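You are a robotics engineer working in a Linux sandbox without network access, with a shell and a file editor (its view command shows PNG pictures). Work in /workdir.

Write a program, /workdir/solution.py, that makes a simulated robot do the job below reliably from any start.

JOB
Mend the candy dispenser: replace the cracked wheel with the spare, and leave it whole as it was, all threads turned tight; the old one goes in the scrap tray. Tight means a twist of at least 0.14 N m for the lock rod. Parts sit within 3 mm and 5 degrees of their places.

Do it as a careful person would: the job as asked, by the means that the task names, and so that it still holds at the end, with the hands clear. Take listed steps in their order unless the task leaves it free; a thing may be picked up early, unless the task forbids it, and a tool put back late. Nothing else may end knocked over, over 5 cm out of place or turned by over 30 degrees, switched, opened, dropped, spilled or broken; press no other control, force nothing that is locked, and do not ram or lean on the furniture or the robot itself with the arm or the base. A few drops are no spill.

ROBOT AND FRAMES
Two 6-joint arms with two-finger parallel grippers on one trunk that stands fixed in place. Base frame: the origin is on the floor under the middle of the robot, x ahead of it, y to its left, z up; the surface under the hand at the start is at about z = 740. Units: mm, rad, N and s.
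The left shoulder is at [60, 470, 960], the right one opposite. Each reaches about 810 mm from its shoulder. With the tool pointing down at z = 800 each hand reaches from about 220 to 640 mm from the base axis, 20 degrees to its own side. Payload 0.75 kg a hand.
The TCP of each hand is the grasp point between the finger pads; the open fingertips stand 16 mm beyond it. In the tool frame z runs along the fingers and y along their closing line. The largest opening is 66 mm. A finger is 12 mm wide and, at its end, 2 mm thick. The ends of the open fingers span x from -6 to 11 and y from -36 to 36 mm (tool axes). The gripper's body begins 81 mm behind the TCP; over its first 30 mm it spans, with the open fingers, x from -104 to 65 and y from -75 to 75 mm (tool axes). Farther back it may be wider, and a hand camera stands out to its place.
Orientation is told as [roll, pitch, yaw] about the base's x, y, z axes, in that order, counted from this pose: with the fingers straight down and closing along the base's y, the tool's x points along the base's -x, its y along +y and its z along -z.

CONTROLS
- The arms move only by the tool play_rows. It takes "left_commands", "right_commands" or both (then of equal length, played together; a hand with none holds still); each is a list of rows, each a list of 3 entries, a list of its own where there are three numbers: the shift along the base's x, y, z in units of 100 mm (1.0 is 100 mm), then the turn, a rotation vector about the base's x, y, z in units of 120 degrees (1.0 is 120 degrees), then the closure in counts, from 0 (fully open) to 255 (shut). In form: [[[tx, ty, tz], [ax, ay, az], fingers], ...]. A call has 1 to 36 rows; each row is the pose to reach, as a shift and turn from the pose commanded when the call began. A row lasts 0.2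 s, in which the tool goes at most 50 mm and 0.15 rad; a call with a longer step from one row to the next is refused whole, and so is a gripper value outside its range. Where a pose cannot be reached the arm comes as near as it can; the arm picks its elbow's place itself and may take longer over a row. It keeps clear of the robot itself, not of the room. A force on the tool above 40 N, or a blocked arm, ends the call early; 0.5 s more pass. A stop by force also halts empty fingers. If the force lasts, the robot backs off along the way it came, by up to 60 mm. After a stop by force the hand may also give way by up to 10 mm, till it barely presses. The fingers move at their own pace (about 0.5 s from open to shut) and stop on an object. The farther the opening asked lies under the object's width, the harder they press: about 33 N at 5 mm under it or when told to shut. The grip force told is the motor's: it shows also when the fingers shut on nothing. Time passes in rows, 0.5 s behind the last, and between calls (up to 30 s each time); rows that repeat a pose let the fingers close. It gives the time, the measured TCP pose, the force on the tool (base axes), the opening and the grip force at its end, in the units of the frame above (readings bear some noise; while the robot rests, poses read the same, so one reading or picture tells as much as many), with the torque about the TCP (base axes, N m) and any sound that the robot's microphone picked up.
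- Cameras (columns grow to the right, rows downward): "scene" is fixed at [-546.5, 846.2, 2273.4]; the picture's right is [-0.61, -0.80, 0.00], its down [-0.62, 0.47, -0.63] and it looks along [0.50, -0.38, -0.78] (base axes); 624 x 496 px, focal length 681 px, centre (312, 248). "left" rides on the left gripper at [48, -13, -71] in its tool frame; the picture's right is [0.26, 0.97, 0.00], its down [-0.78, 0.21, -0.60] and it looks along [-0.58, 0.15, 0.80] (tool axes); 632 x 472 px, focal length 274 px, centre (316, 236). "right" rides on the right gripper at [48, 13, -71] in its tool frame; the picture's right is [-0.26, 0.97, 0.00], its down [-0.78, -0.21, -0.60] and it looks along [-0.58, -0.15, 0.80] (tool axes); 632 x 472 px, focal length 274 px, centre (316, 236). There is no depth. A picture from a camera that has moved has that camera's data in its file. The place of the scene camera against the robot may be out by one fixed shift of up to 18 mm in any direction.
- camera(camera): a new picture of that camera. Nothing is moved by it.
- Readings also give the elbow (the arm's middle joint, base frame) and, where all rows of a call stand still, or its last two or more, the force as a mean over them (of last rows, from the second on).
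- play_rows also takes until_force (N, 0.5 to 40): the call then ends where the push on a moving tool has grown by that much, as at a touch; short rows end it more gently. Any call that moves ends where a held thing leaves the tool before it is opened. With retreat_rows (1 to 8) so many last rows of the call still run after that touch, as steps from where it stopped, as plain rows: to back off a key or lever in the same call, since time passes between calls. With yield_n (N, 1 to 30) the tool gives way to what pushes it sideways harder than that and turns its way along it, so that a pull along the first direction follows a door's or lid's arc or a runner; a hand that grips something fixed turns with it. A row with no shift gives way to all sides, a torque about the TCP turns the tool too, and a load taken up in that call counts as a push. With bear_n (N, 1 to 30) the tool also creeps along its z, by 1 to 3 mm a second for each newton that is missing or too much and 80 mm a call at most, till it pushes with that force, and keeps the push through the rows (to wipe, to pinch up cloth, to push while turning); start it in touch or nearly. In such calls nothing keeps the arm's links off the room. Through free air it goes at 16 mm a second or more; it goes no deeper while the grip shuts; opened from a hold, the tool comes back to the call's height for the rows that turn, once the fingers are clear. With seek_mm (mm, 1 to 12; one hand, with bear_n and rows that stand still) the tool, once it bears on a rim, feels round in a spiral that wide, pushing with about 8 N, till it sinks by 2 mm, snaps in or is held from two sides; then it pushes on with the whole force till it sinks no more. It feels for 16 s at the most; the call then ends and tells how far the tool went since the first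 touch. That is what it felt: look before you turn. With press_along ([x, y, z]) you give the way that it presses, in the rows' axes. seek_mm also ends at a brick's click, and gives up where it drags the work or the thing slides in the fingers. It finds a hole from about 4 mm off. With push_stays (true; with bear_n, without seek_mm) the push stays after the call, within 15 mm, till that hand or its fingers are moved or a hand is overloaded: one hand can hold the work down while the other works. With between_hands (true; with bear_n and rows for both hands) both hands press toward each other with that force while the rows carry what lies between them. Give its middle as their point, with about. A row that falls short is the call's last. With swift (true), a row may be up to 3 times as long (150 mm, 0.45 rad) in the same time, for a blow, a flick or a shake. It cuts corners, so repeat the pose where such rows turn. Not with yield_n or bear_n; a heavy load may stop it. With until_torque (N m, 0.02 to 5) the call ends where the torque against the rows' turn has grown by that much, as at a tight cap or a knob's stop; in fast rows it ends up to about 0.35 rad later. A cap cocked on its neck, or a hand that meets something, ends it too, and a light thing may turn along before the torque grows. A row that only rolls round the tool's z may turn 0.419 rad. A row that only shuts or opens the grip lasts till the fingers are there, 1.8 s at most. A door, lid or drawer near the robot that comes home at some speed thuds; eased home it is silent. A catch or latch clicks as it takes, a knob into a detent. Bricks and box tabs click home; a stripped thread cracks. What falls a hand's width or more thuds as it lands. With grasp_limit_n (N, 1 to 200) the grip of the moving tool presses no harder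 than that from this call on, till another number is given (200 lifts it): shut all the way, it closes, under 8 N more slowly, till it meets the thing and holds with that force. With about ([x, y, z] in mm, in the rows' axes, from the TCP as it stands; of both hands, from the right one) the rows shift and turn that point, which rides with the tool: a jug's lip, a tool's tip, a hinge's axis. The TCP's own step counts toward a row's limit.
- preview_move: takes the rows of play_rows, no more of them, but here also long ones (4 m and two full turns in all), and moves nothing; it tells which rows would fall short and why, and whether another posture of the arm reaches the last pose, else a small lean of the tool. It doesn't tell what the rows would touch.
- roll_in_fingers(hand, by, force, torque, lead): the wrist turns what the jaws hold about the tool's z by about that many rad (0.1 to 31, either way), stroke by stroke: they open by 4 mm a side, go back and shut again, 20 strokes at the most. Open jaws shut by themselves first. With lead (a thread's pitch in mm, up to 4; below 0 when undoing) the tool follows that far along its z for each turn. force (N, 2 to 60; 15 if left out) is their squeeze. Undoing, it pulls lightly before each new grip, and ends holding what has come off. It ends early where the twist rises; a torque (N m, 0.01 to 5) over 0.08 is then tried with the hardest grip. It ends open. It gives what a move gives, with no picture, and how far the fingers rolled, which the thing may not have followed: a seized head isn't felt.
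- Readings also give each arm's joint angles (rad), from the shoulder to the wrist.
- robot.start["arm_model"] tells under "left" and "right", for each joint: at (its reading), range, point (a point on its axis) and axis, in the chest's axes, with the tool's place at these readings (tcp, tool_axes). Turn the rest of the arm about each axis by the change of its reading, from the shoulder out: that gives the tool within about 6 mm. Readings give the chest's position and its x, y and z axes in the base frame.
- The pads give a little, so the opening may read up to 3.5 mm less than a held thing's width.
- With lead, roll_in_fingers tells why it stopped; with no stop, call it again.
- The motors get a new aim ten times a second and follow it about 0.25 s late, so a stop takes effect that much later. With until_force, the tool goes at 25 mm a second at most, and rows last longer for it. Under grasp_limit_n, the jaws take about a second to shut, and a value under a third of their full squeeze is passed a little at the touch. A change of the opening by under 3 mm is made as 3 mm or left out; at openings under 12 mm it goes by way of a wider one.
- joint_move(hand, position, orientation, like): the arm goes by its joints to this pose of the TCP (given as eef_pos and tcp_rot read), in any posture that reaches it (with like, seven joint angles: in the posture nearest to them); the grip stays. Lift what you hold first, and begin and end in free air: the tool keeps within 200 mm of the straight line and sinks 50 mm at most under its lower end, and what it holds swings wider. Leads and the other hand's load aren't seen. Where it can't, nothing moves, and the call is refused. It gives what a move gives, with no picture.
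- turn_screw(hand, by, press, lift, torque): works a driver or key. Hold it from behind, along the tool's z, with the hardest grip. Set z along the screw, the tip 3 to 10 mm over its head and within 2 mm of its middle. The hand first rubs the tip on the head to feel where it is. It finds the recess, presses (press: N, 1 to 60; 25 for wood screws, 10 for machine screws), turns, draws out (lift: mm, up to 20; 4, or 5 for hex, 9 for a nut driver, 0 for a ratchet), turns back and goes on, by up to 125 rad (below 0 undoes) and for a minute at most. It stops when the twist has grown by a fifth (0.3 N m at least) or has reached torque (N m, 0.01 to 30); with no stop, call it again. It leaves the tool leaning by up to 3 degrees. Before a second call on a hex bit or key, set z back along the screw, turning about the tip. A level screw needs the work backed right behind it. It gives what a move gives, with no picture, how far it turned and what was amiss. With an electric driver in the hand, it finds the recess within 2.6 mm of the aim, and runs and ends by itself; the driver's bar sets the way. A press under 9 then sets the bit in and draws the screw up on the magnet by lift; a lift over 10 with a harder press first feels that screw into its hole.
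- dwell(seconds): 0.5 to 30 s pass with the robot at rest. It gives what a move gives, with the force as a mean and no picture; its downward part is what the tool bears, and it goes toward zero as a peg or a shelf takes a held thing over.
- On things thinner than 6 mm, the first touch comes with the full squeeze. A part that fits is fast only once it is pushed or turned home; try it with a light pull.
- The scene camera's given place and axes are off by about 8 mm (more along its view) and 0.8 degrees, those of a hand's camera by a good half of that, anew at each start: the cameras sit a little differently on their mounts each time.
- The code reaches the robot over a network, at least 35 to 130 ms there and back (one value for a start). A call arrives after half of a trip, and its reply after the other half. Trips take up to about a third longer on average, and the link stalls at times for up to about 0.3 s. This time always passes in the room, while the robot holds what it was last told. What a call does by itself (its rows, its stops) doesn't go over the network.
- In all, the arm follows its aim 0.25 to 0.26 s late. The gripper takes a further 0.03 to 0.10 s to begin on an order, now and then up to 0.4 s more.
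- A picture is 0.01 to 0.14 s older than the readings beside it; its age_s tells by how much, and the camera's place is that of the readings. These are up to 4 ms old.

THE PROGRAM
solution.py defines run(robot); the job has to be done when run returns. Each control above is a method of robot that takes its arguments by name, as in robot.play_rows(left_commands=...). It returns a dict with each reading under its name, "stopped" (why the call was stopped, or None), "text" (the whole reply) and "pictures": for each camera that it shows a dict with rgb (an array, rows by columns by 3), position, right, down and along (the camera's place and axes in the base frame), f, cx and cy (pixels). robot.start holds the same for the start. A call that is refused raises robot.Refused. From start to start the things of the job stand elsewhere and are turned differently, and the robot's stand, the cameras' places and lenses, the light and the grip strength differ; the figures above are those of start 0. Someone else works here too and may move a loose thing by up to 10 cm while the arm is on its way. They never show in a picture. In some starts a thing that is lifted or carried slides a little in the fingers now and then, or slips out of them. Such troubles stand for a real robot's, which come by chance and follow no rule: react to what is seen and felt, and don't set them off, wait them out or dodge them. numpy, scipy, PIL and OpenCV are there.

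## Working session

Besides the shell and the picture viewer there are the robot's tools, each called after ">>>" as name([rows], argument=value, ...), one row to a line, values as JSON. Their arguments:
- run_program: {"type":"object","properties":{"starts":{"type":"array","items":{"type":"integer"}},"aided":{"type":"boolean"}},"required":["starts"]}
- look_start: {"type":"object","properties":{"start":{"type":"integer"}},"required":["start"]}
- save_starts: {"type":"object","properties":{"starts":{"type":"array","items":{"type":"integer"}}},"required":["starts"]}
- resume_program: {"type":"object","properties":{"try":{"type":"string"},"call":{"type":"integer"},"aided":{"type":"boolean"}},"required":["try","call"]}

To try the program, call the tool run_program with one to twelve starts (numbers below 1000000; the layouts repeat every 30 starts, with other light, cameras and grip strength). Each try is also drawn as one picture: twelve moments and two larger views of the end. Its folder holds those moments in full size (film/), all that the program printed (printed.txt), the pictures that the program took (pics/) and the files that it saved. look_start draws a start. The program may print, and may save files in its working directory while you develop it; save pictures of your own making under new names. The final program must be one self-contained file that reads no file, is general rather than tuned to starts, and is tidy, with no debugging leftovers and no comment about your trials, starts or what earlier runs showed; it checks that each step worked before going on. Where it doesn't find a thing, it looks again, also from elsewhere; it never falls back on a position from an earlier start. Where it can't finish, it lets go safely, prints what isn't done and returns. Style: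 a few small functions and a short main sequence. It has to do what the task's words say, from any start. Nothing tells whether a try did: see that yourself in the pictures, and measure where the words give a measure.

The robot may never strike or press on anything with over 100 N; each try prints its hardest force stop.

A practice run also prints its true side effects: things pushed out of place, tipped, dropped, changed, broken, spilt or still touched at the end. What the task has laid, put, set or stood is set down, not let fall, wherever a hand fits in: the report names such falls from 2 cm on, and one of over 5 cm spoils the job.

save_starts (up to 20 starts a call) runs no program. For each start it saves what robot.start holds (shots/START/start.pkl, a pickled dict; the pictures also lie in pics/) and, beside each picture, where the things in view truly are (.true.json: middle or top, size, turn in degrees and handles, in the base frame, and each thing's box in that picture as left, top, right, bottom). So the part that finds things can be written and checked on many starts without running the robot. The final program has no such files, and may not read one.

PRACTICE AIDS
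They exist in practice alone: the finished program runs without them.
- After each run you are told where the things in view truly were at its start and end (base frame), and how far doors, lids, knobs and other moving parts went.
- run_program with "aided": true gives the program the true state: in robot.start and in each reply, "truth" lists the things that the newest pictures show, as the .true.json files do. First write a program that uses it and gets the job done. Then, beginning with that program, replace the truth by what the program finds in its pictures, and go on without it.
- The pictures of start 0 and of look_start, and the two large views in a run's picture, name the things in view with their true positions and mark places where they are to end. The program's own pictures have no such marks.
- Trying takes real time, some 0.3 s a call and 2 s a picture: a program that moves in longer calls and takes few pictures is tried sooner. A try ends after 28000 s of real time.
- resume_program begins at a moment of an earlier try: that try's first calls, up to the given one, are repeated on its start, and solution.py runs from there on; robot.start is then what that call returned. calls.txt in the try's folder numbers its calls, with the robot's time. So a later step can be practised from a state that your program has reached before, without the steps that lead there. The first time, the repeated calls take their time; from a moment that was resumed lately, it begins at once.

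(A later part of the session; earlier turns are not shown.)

```bash
cd /workdir; wc -l src/*.py; cat src/a_*.py; cat src/d_arm.py
```

```text
   79 src/a_head.py
  227 src/b_vision.py
   36 src/c_shapes.py
  215 src/d_arm.py
   96 src/e_parts.py
  207 src/f_bench.py
  431 src/g_steps.py
 1291 total
"""Mend the candy dispenser: swap its cracked wheel for the spare and close it up again.

The left hand undoes the lock rod and sets the lid (with the rod standing in it), the globe and
the brush disc aside. The cracked wheel goes to the scrap tray, the spare onto the post, the
other parts go back as they were, and the rod is turned tight. Parts are found by fitting their
edges to the pictures of the hand cameras. Lengths are in mm, angles in rad, poses are 4x4.
"""
from contextlib import suppress
from dataclasses import dataclass
from itertools import product
from math import pi, radians
from operator import itemgetter

import cv2
import numpy as np
from numpy.linalg import inv, norm
from scipy import ndimage
from scipy.optimize import least_squares
from scipy.spatial.transform import Rotation

TABLE = 740.0


class Trouble(Exception):
    """A step did not work out."""


# ---------------------------------------------------------------- geometry

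def pose(position=(0, 0, 0), turn=(0, 0, 0)):
    """A pose, or a stack of poses, from positions and rotation vectors."""
    position, turn = np.broadcast_arrays(position, turn)
    result = np.tile(np.eye(4), (turn.size // 3, 1, 1))
    result[:, :3, :3] = Rotation.from_rotvec(turn.reshape(-1, 3).astype(float)).as_matrix()
    result[:, :3, 3] = position.reshape(-1, 3)
    return result.reshape(turn.shape[:-1] + (4, 4))


def up(height):
    return pose(np.multiply.outer(height, (0, 0, 1)))


def spin(angle):
    return pose(turn=np.multiply.outer(angle, (0, 0, 1)))


def pitch(angle):
    return pose(turn=np.multiply.outer(angle, (0, 1, 0)))


def turn_of(frame):
    return Rotation.from_matrix(frame[:3, :3]).as_rotvec()


def yaw_of(frame):
    return np.arctan2(frame[1, 0], frame[0, 0])


def tilt_of(frame):
    return np.arccos(np.clip(frame[2, 2], -1, 1))


def level(frame):
    return pose(frame[:3, 3]) @ spin(yaw_of(frame))


def apart(first, second):
    """The level distance between two poses."""
    return norm(first[..., :2, 3] - second[..., :2, 3], axis=-1)


def moved(frame, points):
    """Rows of points, taken through a pose or a stack of poses."""
    return np.asarray(points) @ np.swapaxes(frame[..., :3, :3], -1, -2) + frame[..., None, :3, 3]


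DOWN = pitch(pi)


# ---------------------------------------------------------------- moving

OPEN = 66.0
FULL_RANGE = (-3, -1.6, 0, -3, -1.8, -3.03), (3, 1.41, 2.9, 3, 2.18, 3.03)
HANDY_RANGE = (-3, -1.6, .3, -1.6, .25, -2.85), (3, 1.36, 2.6, 1.6, 2.15, 2.85)
LIKELY_ERROR = np.r_[np.radians([.01, .8, 1, 3, 3, 4]), 5]
HAND = np.array([np.multiply(corner, (*signs, 1)) for signs in product((-1, 1), repeat=2)
                 for corner in ((15, 50, 0), (35, 70, -55), (35, 70, -160))])


class Arm:
    """One arm, steered by its joints so that their friction and reading errors can be made up for.

    The joints are swing, shoulder, elbow, forearm roll, wrist bend and twist about the tool's z.
    """

    def __init__(self, robot, name):
        self.robot, self.name = robot, name
        model = robot.start["arm_model"][name]
        knots = np.array([model["point"][joint] for joint in (1, 3, 5)] + [model["tcp"]])
        self.shoulder = knots[0] + robot.start["chest position"]
        self.upper, self.fore, self.hand = norm(np.diff(knots, axis=0), axis=1)
        self.error = np.zeros(7)            # of the six joint readings, and of the height
        self.lessons = []                   # the latest sightings, from which these are reckoned
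        self.trim = np.zeros((2, 6))        # what experience adds to the friction model
        self.read(robot.start)
        self.aim, self.closure, self.held = self.joints, 0, None
        self.adrift = True                  # whether the aim is only a guess, as after a stop
        self.mount = self.camera_mount(Picture(robot.start["pictures"][name]))

    def camera_mount(self, picture):
        """Where the camera really sits on the hand, from how it shows the fingers."""
        _, tool = fit_from(picture, Shape(finger_edges(self.width)), self.tool,
                           np.repeat([4, .005], 3), np.zeros(6), (35, 25, 16, 10, 6, 3, 2, 2))
        return inv(tool) @ picture.camera

    def forward(self, joints):
        swing, shoulder, elbow, roll, bend, twist = np.moveaxis(joints, -1, 0)
        return (pose(self.shoulder) @ spin(swing) @ pitch(shoulder) @ up(self.upper) @ pitch(elbow)
                @ up(self.fore) @ spin(roll) @ pitch(bend) @ spin(twist) @ up(self.hand))

    def inverse(self, tool):
        x, y, z = np.moveaxis(tool[..., :3, 3] - self.hand * tool[..., :3, 2] - self.shoulder, -1, 0)
        swing = np.arctan2(y, x)
        elbow = np.arccos(np.clip((x * x + y * y + z * z - self.upper ** 2 - self.fore ** 2)
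                                  / (2 * self.upper * self.fore), -1, 1))
        shoulder = np.arctan2(np.hypot(x, y), z) - np.arctan2(
            self.fore * np.sin(elbow), self.upper + self.fore * np.cos(elbow))
        wrist = pitch(-shoulder - elbow) @ spin(-swing) @ tool
        return np.stack([swing, shoulder, elbow, np.arctan2(wrist[..., 1, 2], wrist[..., 0, 2]),
                         np.arccos(np.clip(wrist[..., 2, 2], -1, 1)),
                         np.arctan2(wrist[..., 2, 1], -wrist[..., 2, 0])], -1)

    def true_pose(self, joints, error=None):
        error = self.error if error is None else error
        return up(error[6]) @ self.forward(joints + error[:6])

    def joints_for(self, tool):
        return self.inverse(up(-self.error[6]) @ tool) - self.error[:6]

    def reaches(self, tool):
        joints = self.joints_for(tool)
        return (joints == joints.clip(*HANDY_RANGE)).all(-1)

    def clears_trunk(self, tool):
        """Whether the robot lets the hand come this near to the front of its own plate."""
        as_read = self.forward(self.joints_for(tool))
        return np.hypot(moved(as_read, HAND)[..., 0].min(-1) - 53, as_read[..., 2, 3] - 760) > 120

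    def drawn_in(self, tool):
        """A pose, shifted level toward the shoulder as far as the arm falls short of it."""
        wrist = tool[..., :3, 3] - self.hand * tool[..., :3, 2] - self.shoulder - (0, 0, self.error[6])
        reach = np.sqrt((self.upper + self.fore - 6) ** 2 - wrist[..., 2:] ** 2)
        return pose(wrist * (1, 1, 0) * np.minimum(reach / norm(wrist[..., :2], axis=-1)[..., None] - 1, 0)) @ tool

    def distance(self, where):
        return apart(where, pose(self.shoulder))

    def facing(self, position):
        """A level pose at a position, with its x away from the shoulder."""
        x, y, _ = position - self.shoulder
        return pose(position) @ spin(np.arctan2(y, x))

    @property
    def tool(self):
        return self.true_pose(self.joints)

    @property
    def emptied(self):
        return self.held and self.width < max(self.held.width - 4, .8)

    def read(self, reply):
        turn = Rotation.from_euler("xyz", reply[self.name + "_tcp_rot"]).as_rotvec()
        self.joints = self.inverse(pose(reply[self.name + "_eef_pos"], turn) @ DOWN)
        self.width = reply[self.name + "_width"]
        self.torque = reply[self.name + "_wrist_torque"][2]

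    def learn(self, name, from_tool, height):
        """Refine the reading errors: things seen stand level, at their heights, and mostly stay put."""
        self.lessons = self.lessons[-11:] + [(name, self.joints, from_tool, height)]
        names, joints, from_tools, heights = map(np.array, zip(*sorted(self.lessons, key=itemgetter(0))))
        things = self.true_pose(joints) @ from_tools
        same = (names[1:] == names[:-1]) & (apart(things[1:], things[:-1]) < 45)
        noise = .5 + (norm(from_tools[:, :3, 3:], axis=1) / 220) ** 2

        def misfit(error):
            things = self.true_pose(joints, error) @ from_tools
            stance = np.c_[things[:, 2, :2] * 150, things[:, 2, 3] - heights] / noise
            drift = np.diff(things[:, :2, 3], axis=0) / (1 + noise[1:] + noise[:-1])
            return np.r_[error / LIKELY_ERROR, stance.ravel(), drift[same].ravel()]
        self.error = least_squares(misfit, self.error + 1e-3, loss="soft_l1", x_scale=LIKELY_ERROR, ftol=1e-4).x

    def slack(self, joints):
        """The aims between which friction holds each joint still at these angles."""
        far = norm(self.forward(joints)[:2, 3] - self.shoulder[:2]) - 400
        return joints + self.trim + 1e-3 * np.array([[-2.3, -38 - .09 * far, -13.5, -2.5, -4, -4.5],
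                                                     [2.3, -2 - .025 * far, 2, 2.5, 4, 4.5]])

    def send(self, aims, **options):
        """Play rows of joint aims; tell why they were stopped, if they were."""
        for first in range(0, len(aims), 36):
            start, targets = self.forward(self.aim), self.forward(np.array(aims[first:first + 36]))
            turns = np.array([turn_of(target @ inv(start)) for target in targets])
            turns *= norm(turns, axis=1).max() > .009
            rows = [[((target - start)[:3, 3] / 100).tolist(), (turn / radians(120)).tolist(),
                     self.closure] for target, turn in zip(targets, turns)]
            reply = self.robot.play_rows(**{self.name + "_commands": rows}, **options)
            self.read(reply)
            self.aim = self.inverse(pose(targets[-1, :3, 3], turn_of(pose(turn=turns[-1]) @ start)))
            if reply["stopped"] or "out of reach" in reply["text"]:
                self.aim, self.adrift = self.slack(self.joints).mean(0), True
                return reply["stopped"] or f"the {self.name} hand does not get there"
        return None

    def follow(self, path, touching=False):
        """Go along tool poses, leading each joint by its friction in the way it has to move."""
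        aims, passed, way = [self.aim], self.joints, np.zeros(6)
        for joints in self.joints_for(self.drawn_in(np.array(path))).clip(*FULL_RANGE):
            moving = np.abs(joints - passed) > np.array([.5, 1.5, 1, 1, 1.5, 1]) * 1e-3
            way = np.where(moving, np.sign(joints - passed), way)
            aim = np.clip(aims[-1] + way * moving * pi, *self.slack(joints))
            if np.abs(aim - aims[-1] - joints + passed).max() > .012:
                aims += self.rows_between(aims[-1], aim - joints + passed)
            aims += self.rows_between(aims[-1], aim)
            passed = np.where(moving, joints, passed)
        free = (np.abs(joints - self.joints) > .005) & (not touching and not self.adrift)
        stopped = self.send(aims[1:] + [aim, aim])
        if stopped or self.emptied:
            raise Trouble(stopped or f"the {self.held.name} has slipped out")
        self.trim += np.array([way < 0, way > 0]) * free * .5 * np.clip(joints - self.joints, -.006, .006)
        self.trim = np.clip(self.trim, -.012, .012)

    def rows_between(self, first, last):
        start, end = self.forward(first), self.forward(last)
        count = int(max(norm((end - start)[:3, 3]) / 46, norm(turn_of(end @ inv(start))) / .14)) + 1
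        return list(np.linspace(first, last, count + 1)[1:])

    def move(self, goal, stride=15, touching=False):
        self.follow(straight(self.tool, goal, stride), touching)

    def swing(self, start, goal):
        """The way to a far pose that turns the joints evenly and changes height evenly."""
        first, last = self.joints_for(self.drawn_in(np.array([start, goal])))
        change = np.abs(last - first)
        parts = easing(max(np.hypot(change[0] * 500, change[2] * 220) / 35, change[5] / .13))
        path = self.true_pose(first + np.outer(parts, last - first))
        path[:, 2, 3] = start[2, 3] + parts * (goal - start)[2, 3]
        return path

    def jump(self, goal):
        """Let the robot find its own way to a pose in free air; its aim is then known exactly."""
        aim = self.slack(self.joints_for(self.drawn_in(goal))).mean(0)
        target = self.forward(aim)
        angles = Rotation.from_rotvec(turn_of(target @ DOWN)).as_euler("xyz")
        self.read(self.robot.joint_move(hand=self.name, position=target[:3, 3].tolist(),
                                        orientation=angles.tolist()))
        self.aim, self.adrift = aim, False

    def relax(self, bearing=0, rows=0):
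        """Aim so that the arm pushes no way at all, or only bears down by a lead of its shoulder."""
        aim = self.slack(self.joints).mean(0) + (0, bearing, 0, 0, 0, 0)
        self.send(self.rows_between(self.aim, aim) + [aim] * rows)

    def jaws(self, width):
        """Open to a width, or grip with 0."""
        self.closure = round(255 * (1 - width / OPEN))
        self.relax(rows=3)

    def twist(self, angle, stride=.4, sink=0, **options):
        """Turn about the tool's z, clockwise from above if the angle is positive, and sink along it."""
        parts = np.r_[np.linspace(0, 1, int(abs(angle) / stride) + 2)[1:], 1]
        path = self.forward(self.aim) @ up(parts * sink) @ spin(parts * angle)
        return self.send(self.inverse(path), **options)

    def picture(self):
        picture = Picture(self.robot.camera(camera=self.name)["pictures"][self.name], self)
        for hull in finger_hulls(self.width):
            picture.hide(moved(inv(self.mount), hull))
        return picture


def easing(rows):
    """The parts of a way done after each row, slowing down at the end."""
    count = max(int(np.ceil(rows)), 1)
    return np.r_[1:count, count - .4, count - .12, count] / count


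def straight(start, goal, stride):
    """The straight way between two poses, so many mm to a row."""
    shift, turn = (goal - start)[:3, 3], turn_of(goal @ inv(start))
    turn *= norm(turn) > .012
    return [pose(start[:3, 3] + part * shift, turn_of(pose(turn=part * turn) @ start))
            for part in easing(max(norm(shift) / stride, norm(turn) / .09))]
```

```bash
cd /workdir; cat src/f_bench.py
```

```text
# ---------------------------------------------------------------- the bench

CELL, HIGH = 10, 1070
CELLS = np.stack(np.meshgrid(np.arange(0, 900, CELL), np.arange(-900, 900, CELL), TABLE,
                             indexing="ij"), -1)[:, :, 0]
LOOKOUTS = [(420, 440), (420, 200), (330, 0), (230, 160), (320, 320), (230, 470)]
UNDERSIDE = np.array([(x, y, -81) for x in (-104, -50, 10, 65) for y in (-75, -25, 25, 75)]
                     + [(x, y, z) for x, z in ((65, -56), (85, -76), (3, 17)) for y in (-30, 0, 30)])


def on_cells(values, points):
    """What a map of the table holds under each of some points."""
    cells = np.moveaxis((points - CELLS[0, 0])[..., :2] / CELL, -1, 0)
    return ndimage.map_coordinates(values, cells, order=0, mode="nearest")


def lookouts(arm, inward=0):
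    """The poses from which a hand overlooks its half of the table; it rests at the last."""
    side = np.sign(arm.shoulder[1])
    return [pose((x + inward / 4, (y - inward) * side, HIGH)) @ DOWN for x, y in LOOKOUTS]


def underside(arm):
    """Points in the tool frame on the lower side of a hand and of what it holds."""
    part = arm.held
    if not part:
        return UNDERSIDE
    foot = np.r_[ring(part.radius, 0, PLAIN, 12)["at"], [(0, 0, -part.hang)]]
    return np.r_[UNDERSIDE, moved(part.sighting[2], foot)]


class Bench:
    """The two arms, the things between them and the room that these leave."""

    def __init__(self, robot):
        self.arms = [Arm(robot, "left"), Arm(robot, "right")]
        wheel = dict(radius=39, top=22, seat=70, narrows=(54, 23), hold=(0, 0, 15), width=21.3)
        self.lid = Part("lid", [LID], radius=55, top=100, seat=172, narrows=(6,),
                        hold=(0, 0, 23), width=36.7, hang=54, floor=172)
        self.globe = Part("globe", [GLOBE, SEATED_GLOBE], radius=63, top=84, seat=94, narrows=(10,),
                          hold=(0, 50.3, 78.5), width=3.2, floor=94)
        self.disc = Part("brush disc", [disc_shape(GREY), disc_shape(BRIGHT)], radius=46, top=18,
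                         seat=94, narrows=(30,), hold=(0, 0, 11), width=21.3, floor=94)
        self.cracked = Part("cracked wheel", [wheel_shape(BROWN), wheel_shape(BRIGHT)], **wheel, floor=70)
        self.spare = Part("spare wheel", [wheel_shape(WHITE)], **wheel)
        self.base = Part("dispenser", [BASE], radius=75, top=124)
        self.tray = Part("scrap tray", [TRAY], radius=90, top=26)
        self.parts = [self.lid, self.globe, self.disc, self.cracked, self.spare, self.base, self.tray]
        self.others = np.zeros(CELLS.shape[:2])     # how high other things may stand on each cell
        self.busy = None                            # the arm that is away from its rest
        self.worker = None                          # the arm that works on the dispenser
        self.surveys = 0
        self.mishaps = 0                            # in this step; each makes the next choices freer
        for arm in self.arms:
            arm.jump(lookouts(arm)[-1])

    def nearest_arm(self, part, away_from):
        """The arm that is handiest for a thing; in doubt, the one farther from another thing."""
        return min(self.arms, key=lambda arm: arm.distance(part.pose) - .3 * arm.distance(away_from.pose))

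    @property
    def marker(self):
        """The plainest part that the dispenser shows from above."""
        return next((part for part in (self.lid, self.disc) if part.seated), self.base)

    def standing(self):
        """Each thing that is known to stand somewhere, with each cell's distance from its side."""
        for part in self.parts:
            where = self.base if part.seated else part
            if where.sighting and all(part is not arm.held for arm in self.arms):
                yield part, norm((CELLS - where.pose[:3, 3])[..., :2], axis=-1) - part.radius

    def survey(self, sought):
        """Look the table over from above: find things, and map what stands in the way."""
        pictures, found = [], set()
        for arm in self.arms[::-1]:
            for lookout in lookouts(arm, self.surveys % 3 * 40):
                pictures.append(self.view(arm, lookout))
                found |= {part for part in sought if self.look(pictures[-1], part, lookout, 400)}
        self.surveys += 1
        self.others = np.full(CELLS.shape[:2], 275.0)
        for picture in pictures:
            table = bare_table(picture, CELLS[22:60, 55:150])
            for height in range(0, 275, 25):
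                seen = sample(table, picture.project(moved(inv(picture.camera) @ up(height), CELLS)))
                self.others[(seen > .5) & (self.others > height)] = height
        self.others = ndimage.median_filter(self.others, 3)
        for _, distance in self.standing():
            self.others[distance < 28] = 0
        self.others[CELLS[..., 0] < 160] = 100      # the robot's own plate
        return found

    def heights(self, without=None):
        heights = self.others
        for part, distance in self.standing():
            if part is not without:
                top = part.floor + part.top - part.hang * part.seated
                heights = np.maximum(heights, top * (distance < 0))
        return heights

    def overlap(self, tools, points, without=None):
        """How deep, in all, points that ride on the tool dip into what stands on the table."""
        at = moved(tools, points)
        top = on_cells(ndimage.maximum_filter(self.heights(without), 3), at)
        return (np.clip(TABLE + top + 12 - at[..., 2], 0, 30) * (top > 0)).sum(-1)

    def effort(self, arm, tools, part):
        """How awkward it is for an arm to hold a part at each of these tool poses."""
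        effort = np.full(tools.shape[:-2], np.inf)
        within = arm.reaches(tools) & arm.clears_trunk(tools)
        _, _, elbow, roll, _, twist = arm.joints_for(tools[within]).T
        lean = 1 + tools[within][:, 2, 2]
        effort[within] = (twist ** 2 + 4 * roll ** 2 + 25 * np.abs(elbow - elbow.clip(.8, 2.1))
                          + 20 * lean + self.overlap(tools[within], UNDERSIDE, part) / 2)
        whim = np.random.default_rng(self.mishaps).random(effort.shape)
        return effort + whim * min(self.mishaps ** 2 / 2, 8)

    def rest(self):
        if self.busy:
            self.travel(self.busy, lookouts(self.busy)[-1])
        self.busy = None

    def travel(self, arm, goal):
        """Take a hand to a pose in free air: up, across as low as is safe, and down."""
        if self.busy is not arm:
            self.rest()
        self.busy, start, points = arm, arm.tool, underside(arm)
        if norm((goal - start)[:3] * (100, 100, 100, 1)) < 8:
            return
        for height in np.r_[max(start[2, 3], goal[2, 3]):HIGH:10, HIGH]:
            first, last = (up(height - end[2, 3]) @ end for end in (start, goal))
            across = arm.swing(first, last)
            if arm.clears_trunk(across).all() and not self.overlap(across, points).any():
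                break
        arm.follow(straight(start, first, 20) * bool(height > start[2, 3] + 1) + list(across)
                   + straight(last, goal, 20) * bool(height > goal[2, 3] + 1))
        if arm.adrift:
            arm.jump(goal)

    def view(self, arm, tool):
        """A picture from a pose of the empty hand, with its fingers out of the way."""
        self.travel(arm, tool)
        if arm.closure:
            arm.jaws(OPEN)
        return arm.picture()

    def look(self, picture, part, near=None, span=130):
        """Find a thing in a picture; a part in the dispenser is sought where that stands."""
        if not part.seated and part is not self.base:
            return look_for(picture, part, part.upright if near is None else part.over(near), span)
        marker = self.marker
        if not look_for(picture, marker, marker.over(self.base.upright if near is None else near), span):
            return False
        self.base.note(picture.arm, marker.upright @ up(-marker.floor))
        if part in (marker, self.base):
            return True
        guesses = [best_turn(picture, part.shape, part.over(self.base.upright))]
        if part.sighting:
            guesses.append(part.over(self.base.upright))
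        share, found = best_fit(picture, part.shape, guesses, .7, 1, .005, (5, 3, 2, 2))
        if share < WELL_SEEN:
            askew = best_fit(picture, part.shape, guesses, 3, 4, .05)
            share, found = askew if askew[0] > max(share + .1, FAIRLY_SEEN) else (share, found)
        part.note(picture.arm, found)
        return share > DIMLY_SEEN or not span

    def view_of(self, arm, part):
        """The pose from which a hand's camera has a good view of a thing."""
        x, y, _ = (self.base if part.seated else part).pose[:3, 3]
        over = arm.facing((x, y, TABLE + min(part.floor + part.top / 2 + 120, 290)))
        views = up(np.arange(0, 101, 10)) @ over @ pose((-25, 0, 0)) @ DOWN
        return views[self.overlap(views, UNDERSIDE).argmin()]

    def locate(self, arm, part):
        """Bring an empty hand over a thing and find it, if need be by looking everywhere."""
        for _ in range(3):
            if self.look(self.view(arm, self.view_of(arm, part)), part):
                if apart(arm.tool, arm.drawn_in(self.view_of(arm, part))) < 30:
                    return
            elif not (self.look(self.view(arm, arm.tool @ pose((0, 20, -25))), part)
                      or self.survey([part])):
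                break
        raise Trouble(f"the {part.name} is not to be seen")

    def glance(self, arm, part):
        """Look past a held part, from high up on one side, at whether a thing has been moved."""
        sighting, over = part.sighting, arm.facing((*part.pose[:2, 3], TABLE + 300))
        aside = .72 * (370 - part.shape.middle)
        views = arm.drawn_in(over @ pose([(-25, aside, 0), (-25, -aside, 0)]) @ DOWN)
        costs = apart(views, arm.tool) + 100 * self.overlap(views, underside(arm))
        for view in views[costs.argsort()]:
            self.travel(arm, view)
            if self.look(look_at_held(arm), part) or self.overlap(views, underside(arm)).any():
                break
        if apart(part.pose, over) > 20:
            raise Trouble(f"the {part.name} is no longer where it was")
        part.sighting = sighting

    def free_spots(self, part):
        """Places on the table with room for a part; they cost if cramped, far, or behind other things."""
        room = ndimage.distance_transform_edt(self.heights(part) == 0) * CELL - part.radius
        spots = CELLS[::2, ::2][room[::2, ::2] > 20]
        on_way = on_cells(room, np.linspace(part.upright[:3, 3], spots, 30))
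        way = apart(pose(spots), part.pose) * (1 + 4 * (on_way < 0).mean(0))
        return pose(spots), np.maximum(70 - on_way[-1], 0) / 10 + way / 100
```

```bash
cd /workdir; cat src/g_steps.py
```

```text
# ---------------------------------------------------------------- handling the parts

LEANS = (0, .3, .6)
ASKEW = .2                      # the tilt of a held part that the hand still makes up for
TRAY_FLOOR = 4


def plan(bench, arm, part, places, costs=0):
    """The grip and the place that take an arm least effort, or None if it reaches none."""
    cramped = part.seated or places[0, 2, 3] > TABLE + 20
    grips = part.grips(LEANS[:2] if part is bench.lid else LEANS[:1] if cramped else LEANS)
    taking = bench.effort(arm, part.pose @ grips, part)
    handy = np.argsort(taking)[:24]
    total = bench.effort(arm, places[:, None] @ grips[handy], part) + taking[handy] + np.c_[costs]
    place, grip = np.unravel_index(total.argmin(), total.shape)
    return (grips[handy[grip]], places[place]) if np.isfinite(total.min()) else None


def table_places(part, spots, costs):
    """The best of some spots for a part, each with several turns, and their costs."""
    if not len(spots):
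        raise Trouble(f"there is no room for the {part.name}")
    best = np.argsort(costs)[:150]
    turns = spin(yaw_of(part.pose) + np.radians(np.arange(-120, 121, 30)))
    return (spots[best, None] @ turns).reshape(-1, 4, 4), np.repeat(costs[best], len(turns))


def parking_places(bench, arm, part):
    """Where an arm may leave a part, out of the way of the other arm and of the parts that follow."""
    other, = set(bench.arms) - {arm}
    spots, costs = bench.free_spots(part)
    far_enough = 105 * sum(each.seated for each in bench.parts)
    faults = np.array([arm.distance(spots) - 480, 800 - other.distance(spots),
                       far_enough - apart(spots, bench.base.pose)])
    return table_places(part, spots, costs + faults.clip(0).sum(0) / 20)


def handover_places(bench, arm, part, taker):
    """Where an arm may leave a part so that its taker gets it with more ease than now."""
    spots, costs = bench.free_spots(part)
    limit = 720 if part.seated else np.clip(taker.distance(part.pose) - 30, 450, 720)
    useful = (arm.distance(spots) < 720) & (taker.distance(spots) < limit)
    farther = np.array([taker.facing(spot[:3, 3]) @ pose((30, 0, 0)) for spot in spots[useful]])
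    grips = part.grips(LEANS[:1] if taker is bench.worker else LEANS)
    effort = bench.effort(taker, farther.reshape(-1, 1, 4, 4) @ grips, part).min(1)
    return table_places(part, spots[useful], costs[useful] + effort)


def pick(bench, arm, part, grip):
    """Grip a part after a last close look."""
    if not bench.look(bench.view(arm, part.pose @ grip @ part.hover), part, span=0):
        raise Trouble(f"the {part.name} is no longer where it was")
    if part.seated and not part.first_seen:
        part.first_seen = part.sighting
    arm.jaws(part.width + 20)
    descend(arm, part.pose @ grip, 1.5)
    where = part.pose
    arm.jaws(0)
    if abs(arm.width - part.width) > 2.5:
        release(arm, part)
        raise Trouble(f"the fingers missed the {part.name}")
    part.note(arm, where)
    arm.held = part
    if part is bench.lid:
        lift_lid(arm, part)
    part.floor = 0


def lift_lid(arm, lid):
    """Lift the lid by stages: it may be held by the rod, or slip and leave only that in the fingers."""
    start = arm.tool
    for height in (16, 37, 58, 79):
        arm.move(up(height) @ start, stride=8, touching=True)
        if (arm.tool - start)[2, 3] < 8:
            arm.move(start, touching=True)
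            release(arm, lid)
            raise Trouble("the rod still holds the lid")


def descend(arm, goal, within):
    """Come down to a pose, anew from a little above while the soft joints miss it."""
    if (arm.tool - goal)[2, 3] > 50:
        arm.move(goal @ up(-35), stride=20)
    for leniency in (1, 1, 1.2, 1.4, 1.7, 2, 2.5, np.inf):
        arm.move(goal, stride=8)
        if norm((arm.tool - goal)[:3, 3] * (1, 1, .4)) < within * leniency:
            return
        arm.move(goal @ up(-15))


def shortfall(arm, goal):
    """Take the hand straight down, and tell how far above the goal something stops it."""
    arm.move(goal, stride=6, touching=True)
    return (arm.tool - goal)[2, 3]


def touch_down(arm, place):
    """Lower the held part to a place, and on till something is felt to bear it."""
    goal = place @ inv(arm.held.sighting[2])
    if not any(shortfall(arm, up(-depth) @ goal) > 2.5 for depth in (4, 7, 10, 13)):
        raise Trouble(f"nothing bears the {arm.held.name}")


def release(arm, part):
    part.note(arm, arm.tool @ part.sighting[2] if arm.held else part.pose)
    arm.held = None
    arm.jaws(part.width + 20)
    arm.move(arm.tool @ part.hover)


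def set_down(bench, arm, place, anyhow=False):
    """Stand the held part on a place; if it hangs much askew, on the lower side of its rim."""
    part, surface = arm.held, place[2, 3]
    bench.travel(arm, up(60) @ place @ inv(part.sighting[2]))
    look_at_held(arm)
    if tilt_of(part.pose) > ASKEW:
        place = up(surface + part.radius * np.sin(tilt_of(part.pose)) - part.pose[2, 3]) @ part.pose
    if shortfall(arm, up(10) @ place @ inv(part.sighting[2])) > 8 and not anyhow:
        bench.others[norm(CELLS - place[:3, 3], axis=-1) < part.radius] = 25
        raise Trouble(f"something is in the way of the {part.name}")
    touch_down(arm, place)
    part.floor = round(surface - TABLE)
    release(arm, part)


def set_aside(bench, part, arm=None, taker=None):
    arm = arm or bench.worker
    bench.locate(arm, part)
    places = handover_places(bench, arm, part, taker) if taker else parking_places(bench, arm, part)
    way = plan(bench, arm, part, *places)
    if not way:
        raise Trouble(f"the {part.name} is out of reach")
    pick(bench, arm, part, way[0])
    set_down(bench, arm, way[1])


def fetch(bench, arm, part, places):
    """Take up a part so that it can go to one of some places; it is first brought nearer if need be."""
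    if not plan(bench, arm, part, places):
        grips = part.pose @ part.grips(LEANS)
        giver = min(bench.arms, key=lambda giver: bench.effort(giver, grips, part).min())
        set_aside(bench, part, giver, taker=arm)
    bench.locate(arm, part)
    way = plan(bench, arm, part, places)
    if not way:
        raise Trouble(f"the {part.name} is out of reach")
    pick(bench, arm, part, way[0])
    return way[1]


def scrap(bench, part):
    tray = bench.tray
    arm = bench.nearest_arm(tray, bench.base)
    if part.seated and arm is not bench.worker:
        set_aside(bench, part, taker=arm)
    bench.locate(arm, tray)
    turns = spin(np.radians(np.arange(0, 360, 15)))
    place = fetch(bench, arm, part, tray.upright @ up(TRAY_FLOOR) @ turns)
    set_down(bench, arm, pose(tray.upright[:3, 3]) @ up(TRAY_FLOOR) @ spin(yaw_of(place)))
    bench.locate(arm, tray)
    bench.locate(arm, part)
    if apart(part.pose, tray.pose) > 30:
        raise Trouble(f"the {part.name} does not lie in the {tray.name}")


def seat_of(bench, part):
    """Where a part belongs in the dispenser, turned as little as may be from how it lies."""
    turn = yaw_of(pose_of(part.first_seen)) - yaw_of(part.pose)
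    period = part.shape.period or 2 * pi
    return (pose(bench.base.upright[:3, 3]) @ up(part.seat)
            @ spin(yaw_of(part.pose) + (turn + period / 2) % period - period / 2))


def line_up(bench, arm, place):
    """Bring the held part over the dispenser, and see where the two are from each other."""
    part, marker = arm.held, bench.marker
    if part is bench.lid:
        bench.glance(arm, bench.base)
    over = pose(bench.base.upright[:3, 3]) @ up(part.seat + part.narrows[0] + 18) @ spin(yaw_of(place))
    aside = pose((0, 30 * np.sign(arm.mount[1, 3]) * bool(part.shape.period), 0))
    bench.travel(arm, over @ inv(part.sighting[2]) @ aside)
    picture = look_at_held(arm)
    if tilt_of(part.pose) > ASKEW:
        raise Trouble(f"the {part.name} hangs askew")
    if part is not bench.lid:
        share, found = fit(picture, marker.shape, marker.over(bench.base.upright), 3, 1.5, .005)
        if share < .55:
            raise Trouble("the dispenser is no longer where it was")
        bench.base.note(arm, marker.over(found @ up(marker.shape.middle)) @ up(-marker.floor))


def enter(arm, seat, height):
    """Feel that the held part gets past a height above its seat, trying a little to each side if not."""
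    part = arm.held
    depth = min(height, 9)
    for shift in [(0, 0), *around(1.2, 0, 180, 90, 270), *around(2.4, 30, 210, 90, 270, 150, 330)]:
        mouth = pose((*shift, height)) @ seat
        arm.move(up(18) @ mouth @ inv(part.sighting[2]))
        look_at_held(arm)
        goal = mouth @ inv(part.sighting[2])
        descend(arm, up(4) @ goal, 1)
        if shortfall(arm, up(-depth) @ goal) < depth / 2:
            return
    raise Trouble(f"the {part.name} does not go in")


def put_back(bench, part):
    arm = bench.worker
    bench.locate(arm, part if part.seated else bench.base)
    if part.seated and sits_home(bench, part):
        return
    on_post = part.seated and part.shape.period
    turns = spin(np.arange(0, 6.2, part.shape.period or 2 * pi)[:1 if on_post else None])
    place = fetch(bench, arm, part, seat_of(bench, part) @ turns)
    if not on_post:
        line_up(bench, arm, place)
        for height in part.narrows:
            enter(arm, seat_of(bench, part), height)
    part.floor = part.seat
    if part.shape.period:
        shortfall(arm, up(5) @ seat_of(bench, part) @ inv(part.sighting[2]))
        look_at_held(arm)
    touch_down(arm, seat_of(bench, part))
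    release(arm, part)
    bench.locate(arm, part)
    if not sits_home(bench, part):
        raise Trouble(f"the {part.name} does not sit right")


def sits_home(bench, part):
    """Whether a part lies down on its seat, turned as it was; the lid's rod must rest on the post."""
    off = inv(seat_of(bench, part)) @ part.pose
    return (abs(off[2, 3]) < 2.2 and tilt_of(off) < radians(2)
            and (not part.shape.period or abs(yaw_of(off)) < radians(2.5))
            and (part is not bench.lid or 4 < knob_rise(bench)[0] < 8))


def recover(bench, trouble):
    """After a mishap, get the hand empty and clear, and find out where its part has got to."""
    arm = bench.busy or bench.arms[0]
    part = arm.held
    if not part:
        arm.jaws(min(arm.width + 20, OPEN))
        with suppress(Trouble):
            arm.move(arm.tool @ up(-40))
        return
    part.floor = 0
    if "left the tool" in str(trouble) or arm.emptied:
        release(arm, part)
    else:
        with suppress(Trouble):
            arm.move(up(20) @ arm.tool)
        part.take_as_level(arm)
        places, costs = table_places(part, *bench.free_spots(part))
        costs += bench.effort(arm, places @ inv(part.sighting[2]), part)
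        set_down(bench, arm, places[costs.argmin()], anyhow=True)
    if apart(part.pose, bench.base.pose) < 15:
        part.floor = part.seat
        if not bench.look(bench.view(arm, bench.view_of(arm, part)), part):
            part.floor = 0


def persist(bench, step, *parts):
    """Do a step, anew after each mishap; gives the last mishap if it never works out."""
    trouble = None
    for mishaps in range(10):
        bench.mishaps = mishaps
        try:
            if trouble:
                recover(bench, trouble)
            return step(bench, *parts)
        except (Trouble, bench.arms[0].robot.Refused) as mishap:
            trouble = mishap
    return trouble


# ---------------------------------------------------------------- the lock rod

STROKE = 1.5 * pi               # what the wrist turns the knob by in one grip
LEAD = 1 / (2 * pi)             # how far the rod sinks for each rad
KNOB_WIDTH = 30.5
FREE_RISE = 5.8                 # how far the knob stands above the lid when the rod is undone
TIGHT = .42                     # N m, with the wrist's own friction; the dispenser turns along at .7
BEARING = .03                   # the shoulder's lead that keeps the dispenser pressed to the table


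def knob_rise(bench):
    """Look at the knob from close by: how far it stands above the lid, and its pose."""
    arm = bench.worker
    bench.locate(arm, bench.lid)
    picture = bench.view(arm, arm.facing(bench.lid.upright[:3, 3]) @ up(85) @ DOWN)
    bench.look(picture, bench.lid, span=0)
    top = bench.lid.pose @ up(27.45)
    guesses = [top @ up(rise) @ spin(turn) for rise in (.5, 3, 6) for turn in (0, pi / 8)]
    share, knob = best_fit(picture, KNOB, guesses, 1.5, 3, .02)
    if share < WELL_SEEN:
        raise Trouble("the knob is not to be seen")
    rise = (knob - top)[2, 3]
    return rise * (rise > .9), knob


def reach_for(arm, knob, rise):
    """Set the open fingers beside two flats of the knob, clear of the lid; gives the hand's height."""
    flats = (yaw_of(knob) - yaw_of(arm.tool)) % (pi / 4) - pi / 8
    goal = pose(knob[:3, 3]) @ up(23.5 - rise) @ spin(yaw_of(arm.tool) + pi + flats) @ DOWN
    descend(arm, up(rise / 2) @ goal, 1.3)
    free_knob(arm)
    return goal[2, 3]


def grip_knob(arm, height, angle):
    """Wind the wrist back by whole flats, to make room for a turn, and grip the knob."""
    arm.twist(round((-angle / 2 - arm.joints[5]) / (pi / 4)) * pi / 4)
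    if not -3 < arm.tool[2, 3] - height < 6 or tilt_of(arm.tool @ DOWN) > .015:
        goal = pose((*arm.tool[:2, 3], height)) @ spin(yaw_of(arm.tool) + pi) @ DOWN
        arm.move(up(15) @ goal)
        descend(arm, goal, 1.3)
    arm.jaws(0)
    if abs(arm.width - KNOB_WIDTH) > 3:
        raise Trouble("the fingers missed the knob")
    arm.relax(BEARING * (angle > 0))


def free_knob(arm):
    arm.jaws(KNOB_WIDTH + 18)


def undoing_stroke(arm, height, rise):
    """Turn the knob back: gently while it is tight, and only after a trial near the thread's end."""
    grip_knob(arm, height, -STROKE)
    trial = .07 if rise else .6
    arm.twist(-trial, stride=.04)
    if rise > FREE_RISE - 1.5 and arm.torque < -.3:
        arm.twist(trial)
    else:
        arm.twist(trial - STROKE, sink=-STROKE * LEAD)
    free_knob(arm)


def running_stroke(arm, height):
    """Turn the knob on briskly; tells whether it ran freely."""
    grip_knob(arm, height, STROKE)
    stopped = arm.twist(STROKE, sink=STROKE * LEAD, until_torque=.3)
    free_knob(arm)
    return not stopped


def feeling_stroke(arm, height):
    """Turn the knob on by steps, small ones where it goes hard; tells whether it got tight."""
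    grip_knob(arm, height, STROKE)
    step, hard_steps = .03, 0
    for _ in range(60):
        step = min(1.4 * step, .16) if arm.torque < .17 else .04
        arm.twist(step, sink=step * LEAD)
        hard_steps = hard_steps + 1 if arm.torque > .21 else 0
        tight = arm.torque >= TIGHT or hard_steps >= 8
        if tight or arm.joints[5] > STROKE / 2:
            break
    free_knob(arm)
    return tight


def take_off_lid(bench):
    """Undo the rod till it stands loose in the lid, and set the two aside."""
    arm = bench.worker
    if bench.lid.seated:
        rise, knob = knob_rise(bench)
        height = reach_for(arm, knob, rise)
        for done in range(max(round((FREE_RISE - rise) / (STROKE * LEAD)), 1)):
            undoing_stroke(arm, height, rise + done * STROKE * LEAD)
        arm.move(up(35) @ arm.tool)
    set_aside(bench, bench.lid)


def tighten_rod(bench):
    """Screw the rod in till two grips find it tight; if it does not take, the lid is put on anew."""
    arm = bench.worker
    if not bench.lid.seated:
        put_back(bench, bench.lid)
    rise, knob = knob_rise(bench)
    height = reach_for(arm, knob, rise)
    for _ in range(min(int((rise - .6) / (STROKE * LEAD)), 7)):
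        if not running_stroke(arm, height):
            break
    tight = any(feeling_stroke(arm, height) and feeling_stroke(arm, height) for _ in range(5))
    arm.move(up(35) @ arm.tool)
    rise, _ = knob_rise(bench)
    if rise > FREE_RISE - 1.2:
        take_off_lid(bench)
    if rise or not tight:
        raise Trouble("the rod does not get tight")


# ---------------------------------------------------------------- the job

def find_things(bench):
    sought = [part for part in (bench.lid, bench.spare, bench.tray) if not part.sighting]
    for part in set(sought) - bench.survey(sought):
        raise Trouble(f"the {part.name} is not to be seen")
    bench.worker = bench.nearest_arm(bench.base, bench.tray)


def put_in_spare(bench):
    bench.spare.first_seen = bench.cracked.first_seen
    put_back(bench, bench.spare)


def clear_hands(bench):
    if bench.busy and bench.busy.closure == 255:
        raise Trouble("a hand is still shut")
    bench.rest()


def run(robot):
    bench = Bench(robot)
    steps = [("find the things", find_things),
             ("take off the lid", take_off_lid),
             ("take off the globe", set_aside, bench.globe),
             ("take out the brush disc", set_aside, bench.disc),
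             ("scrap the cracked wheel", scrap, bench.cracked),
             ("put in the spare wheel", put_in_spare),
             ("put back the brush disc", put_back, bench.disc),
             ("put back the globe", put_back, bench.globe),
             ("put back the lid", put_back, bench.lid),
             ("tighten the lock rod", tighten_rod)]
    for done, (_, *step) in enumerate(steps):
        trouble = persist(bench, *step)
        if trouble:
            print(f"Stopped, as {trouble}. Not done:", ", ".join(name for name, *_ in steps[done:]))
            break
    persist(bench, clear_hands)
```

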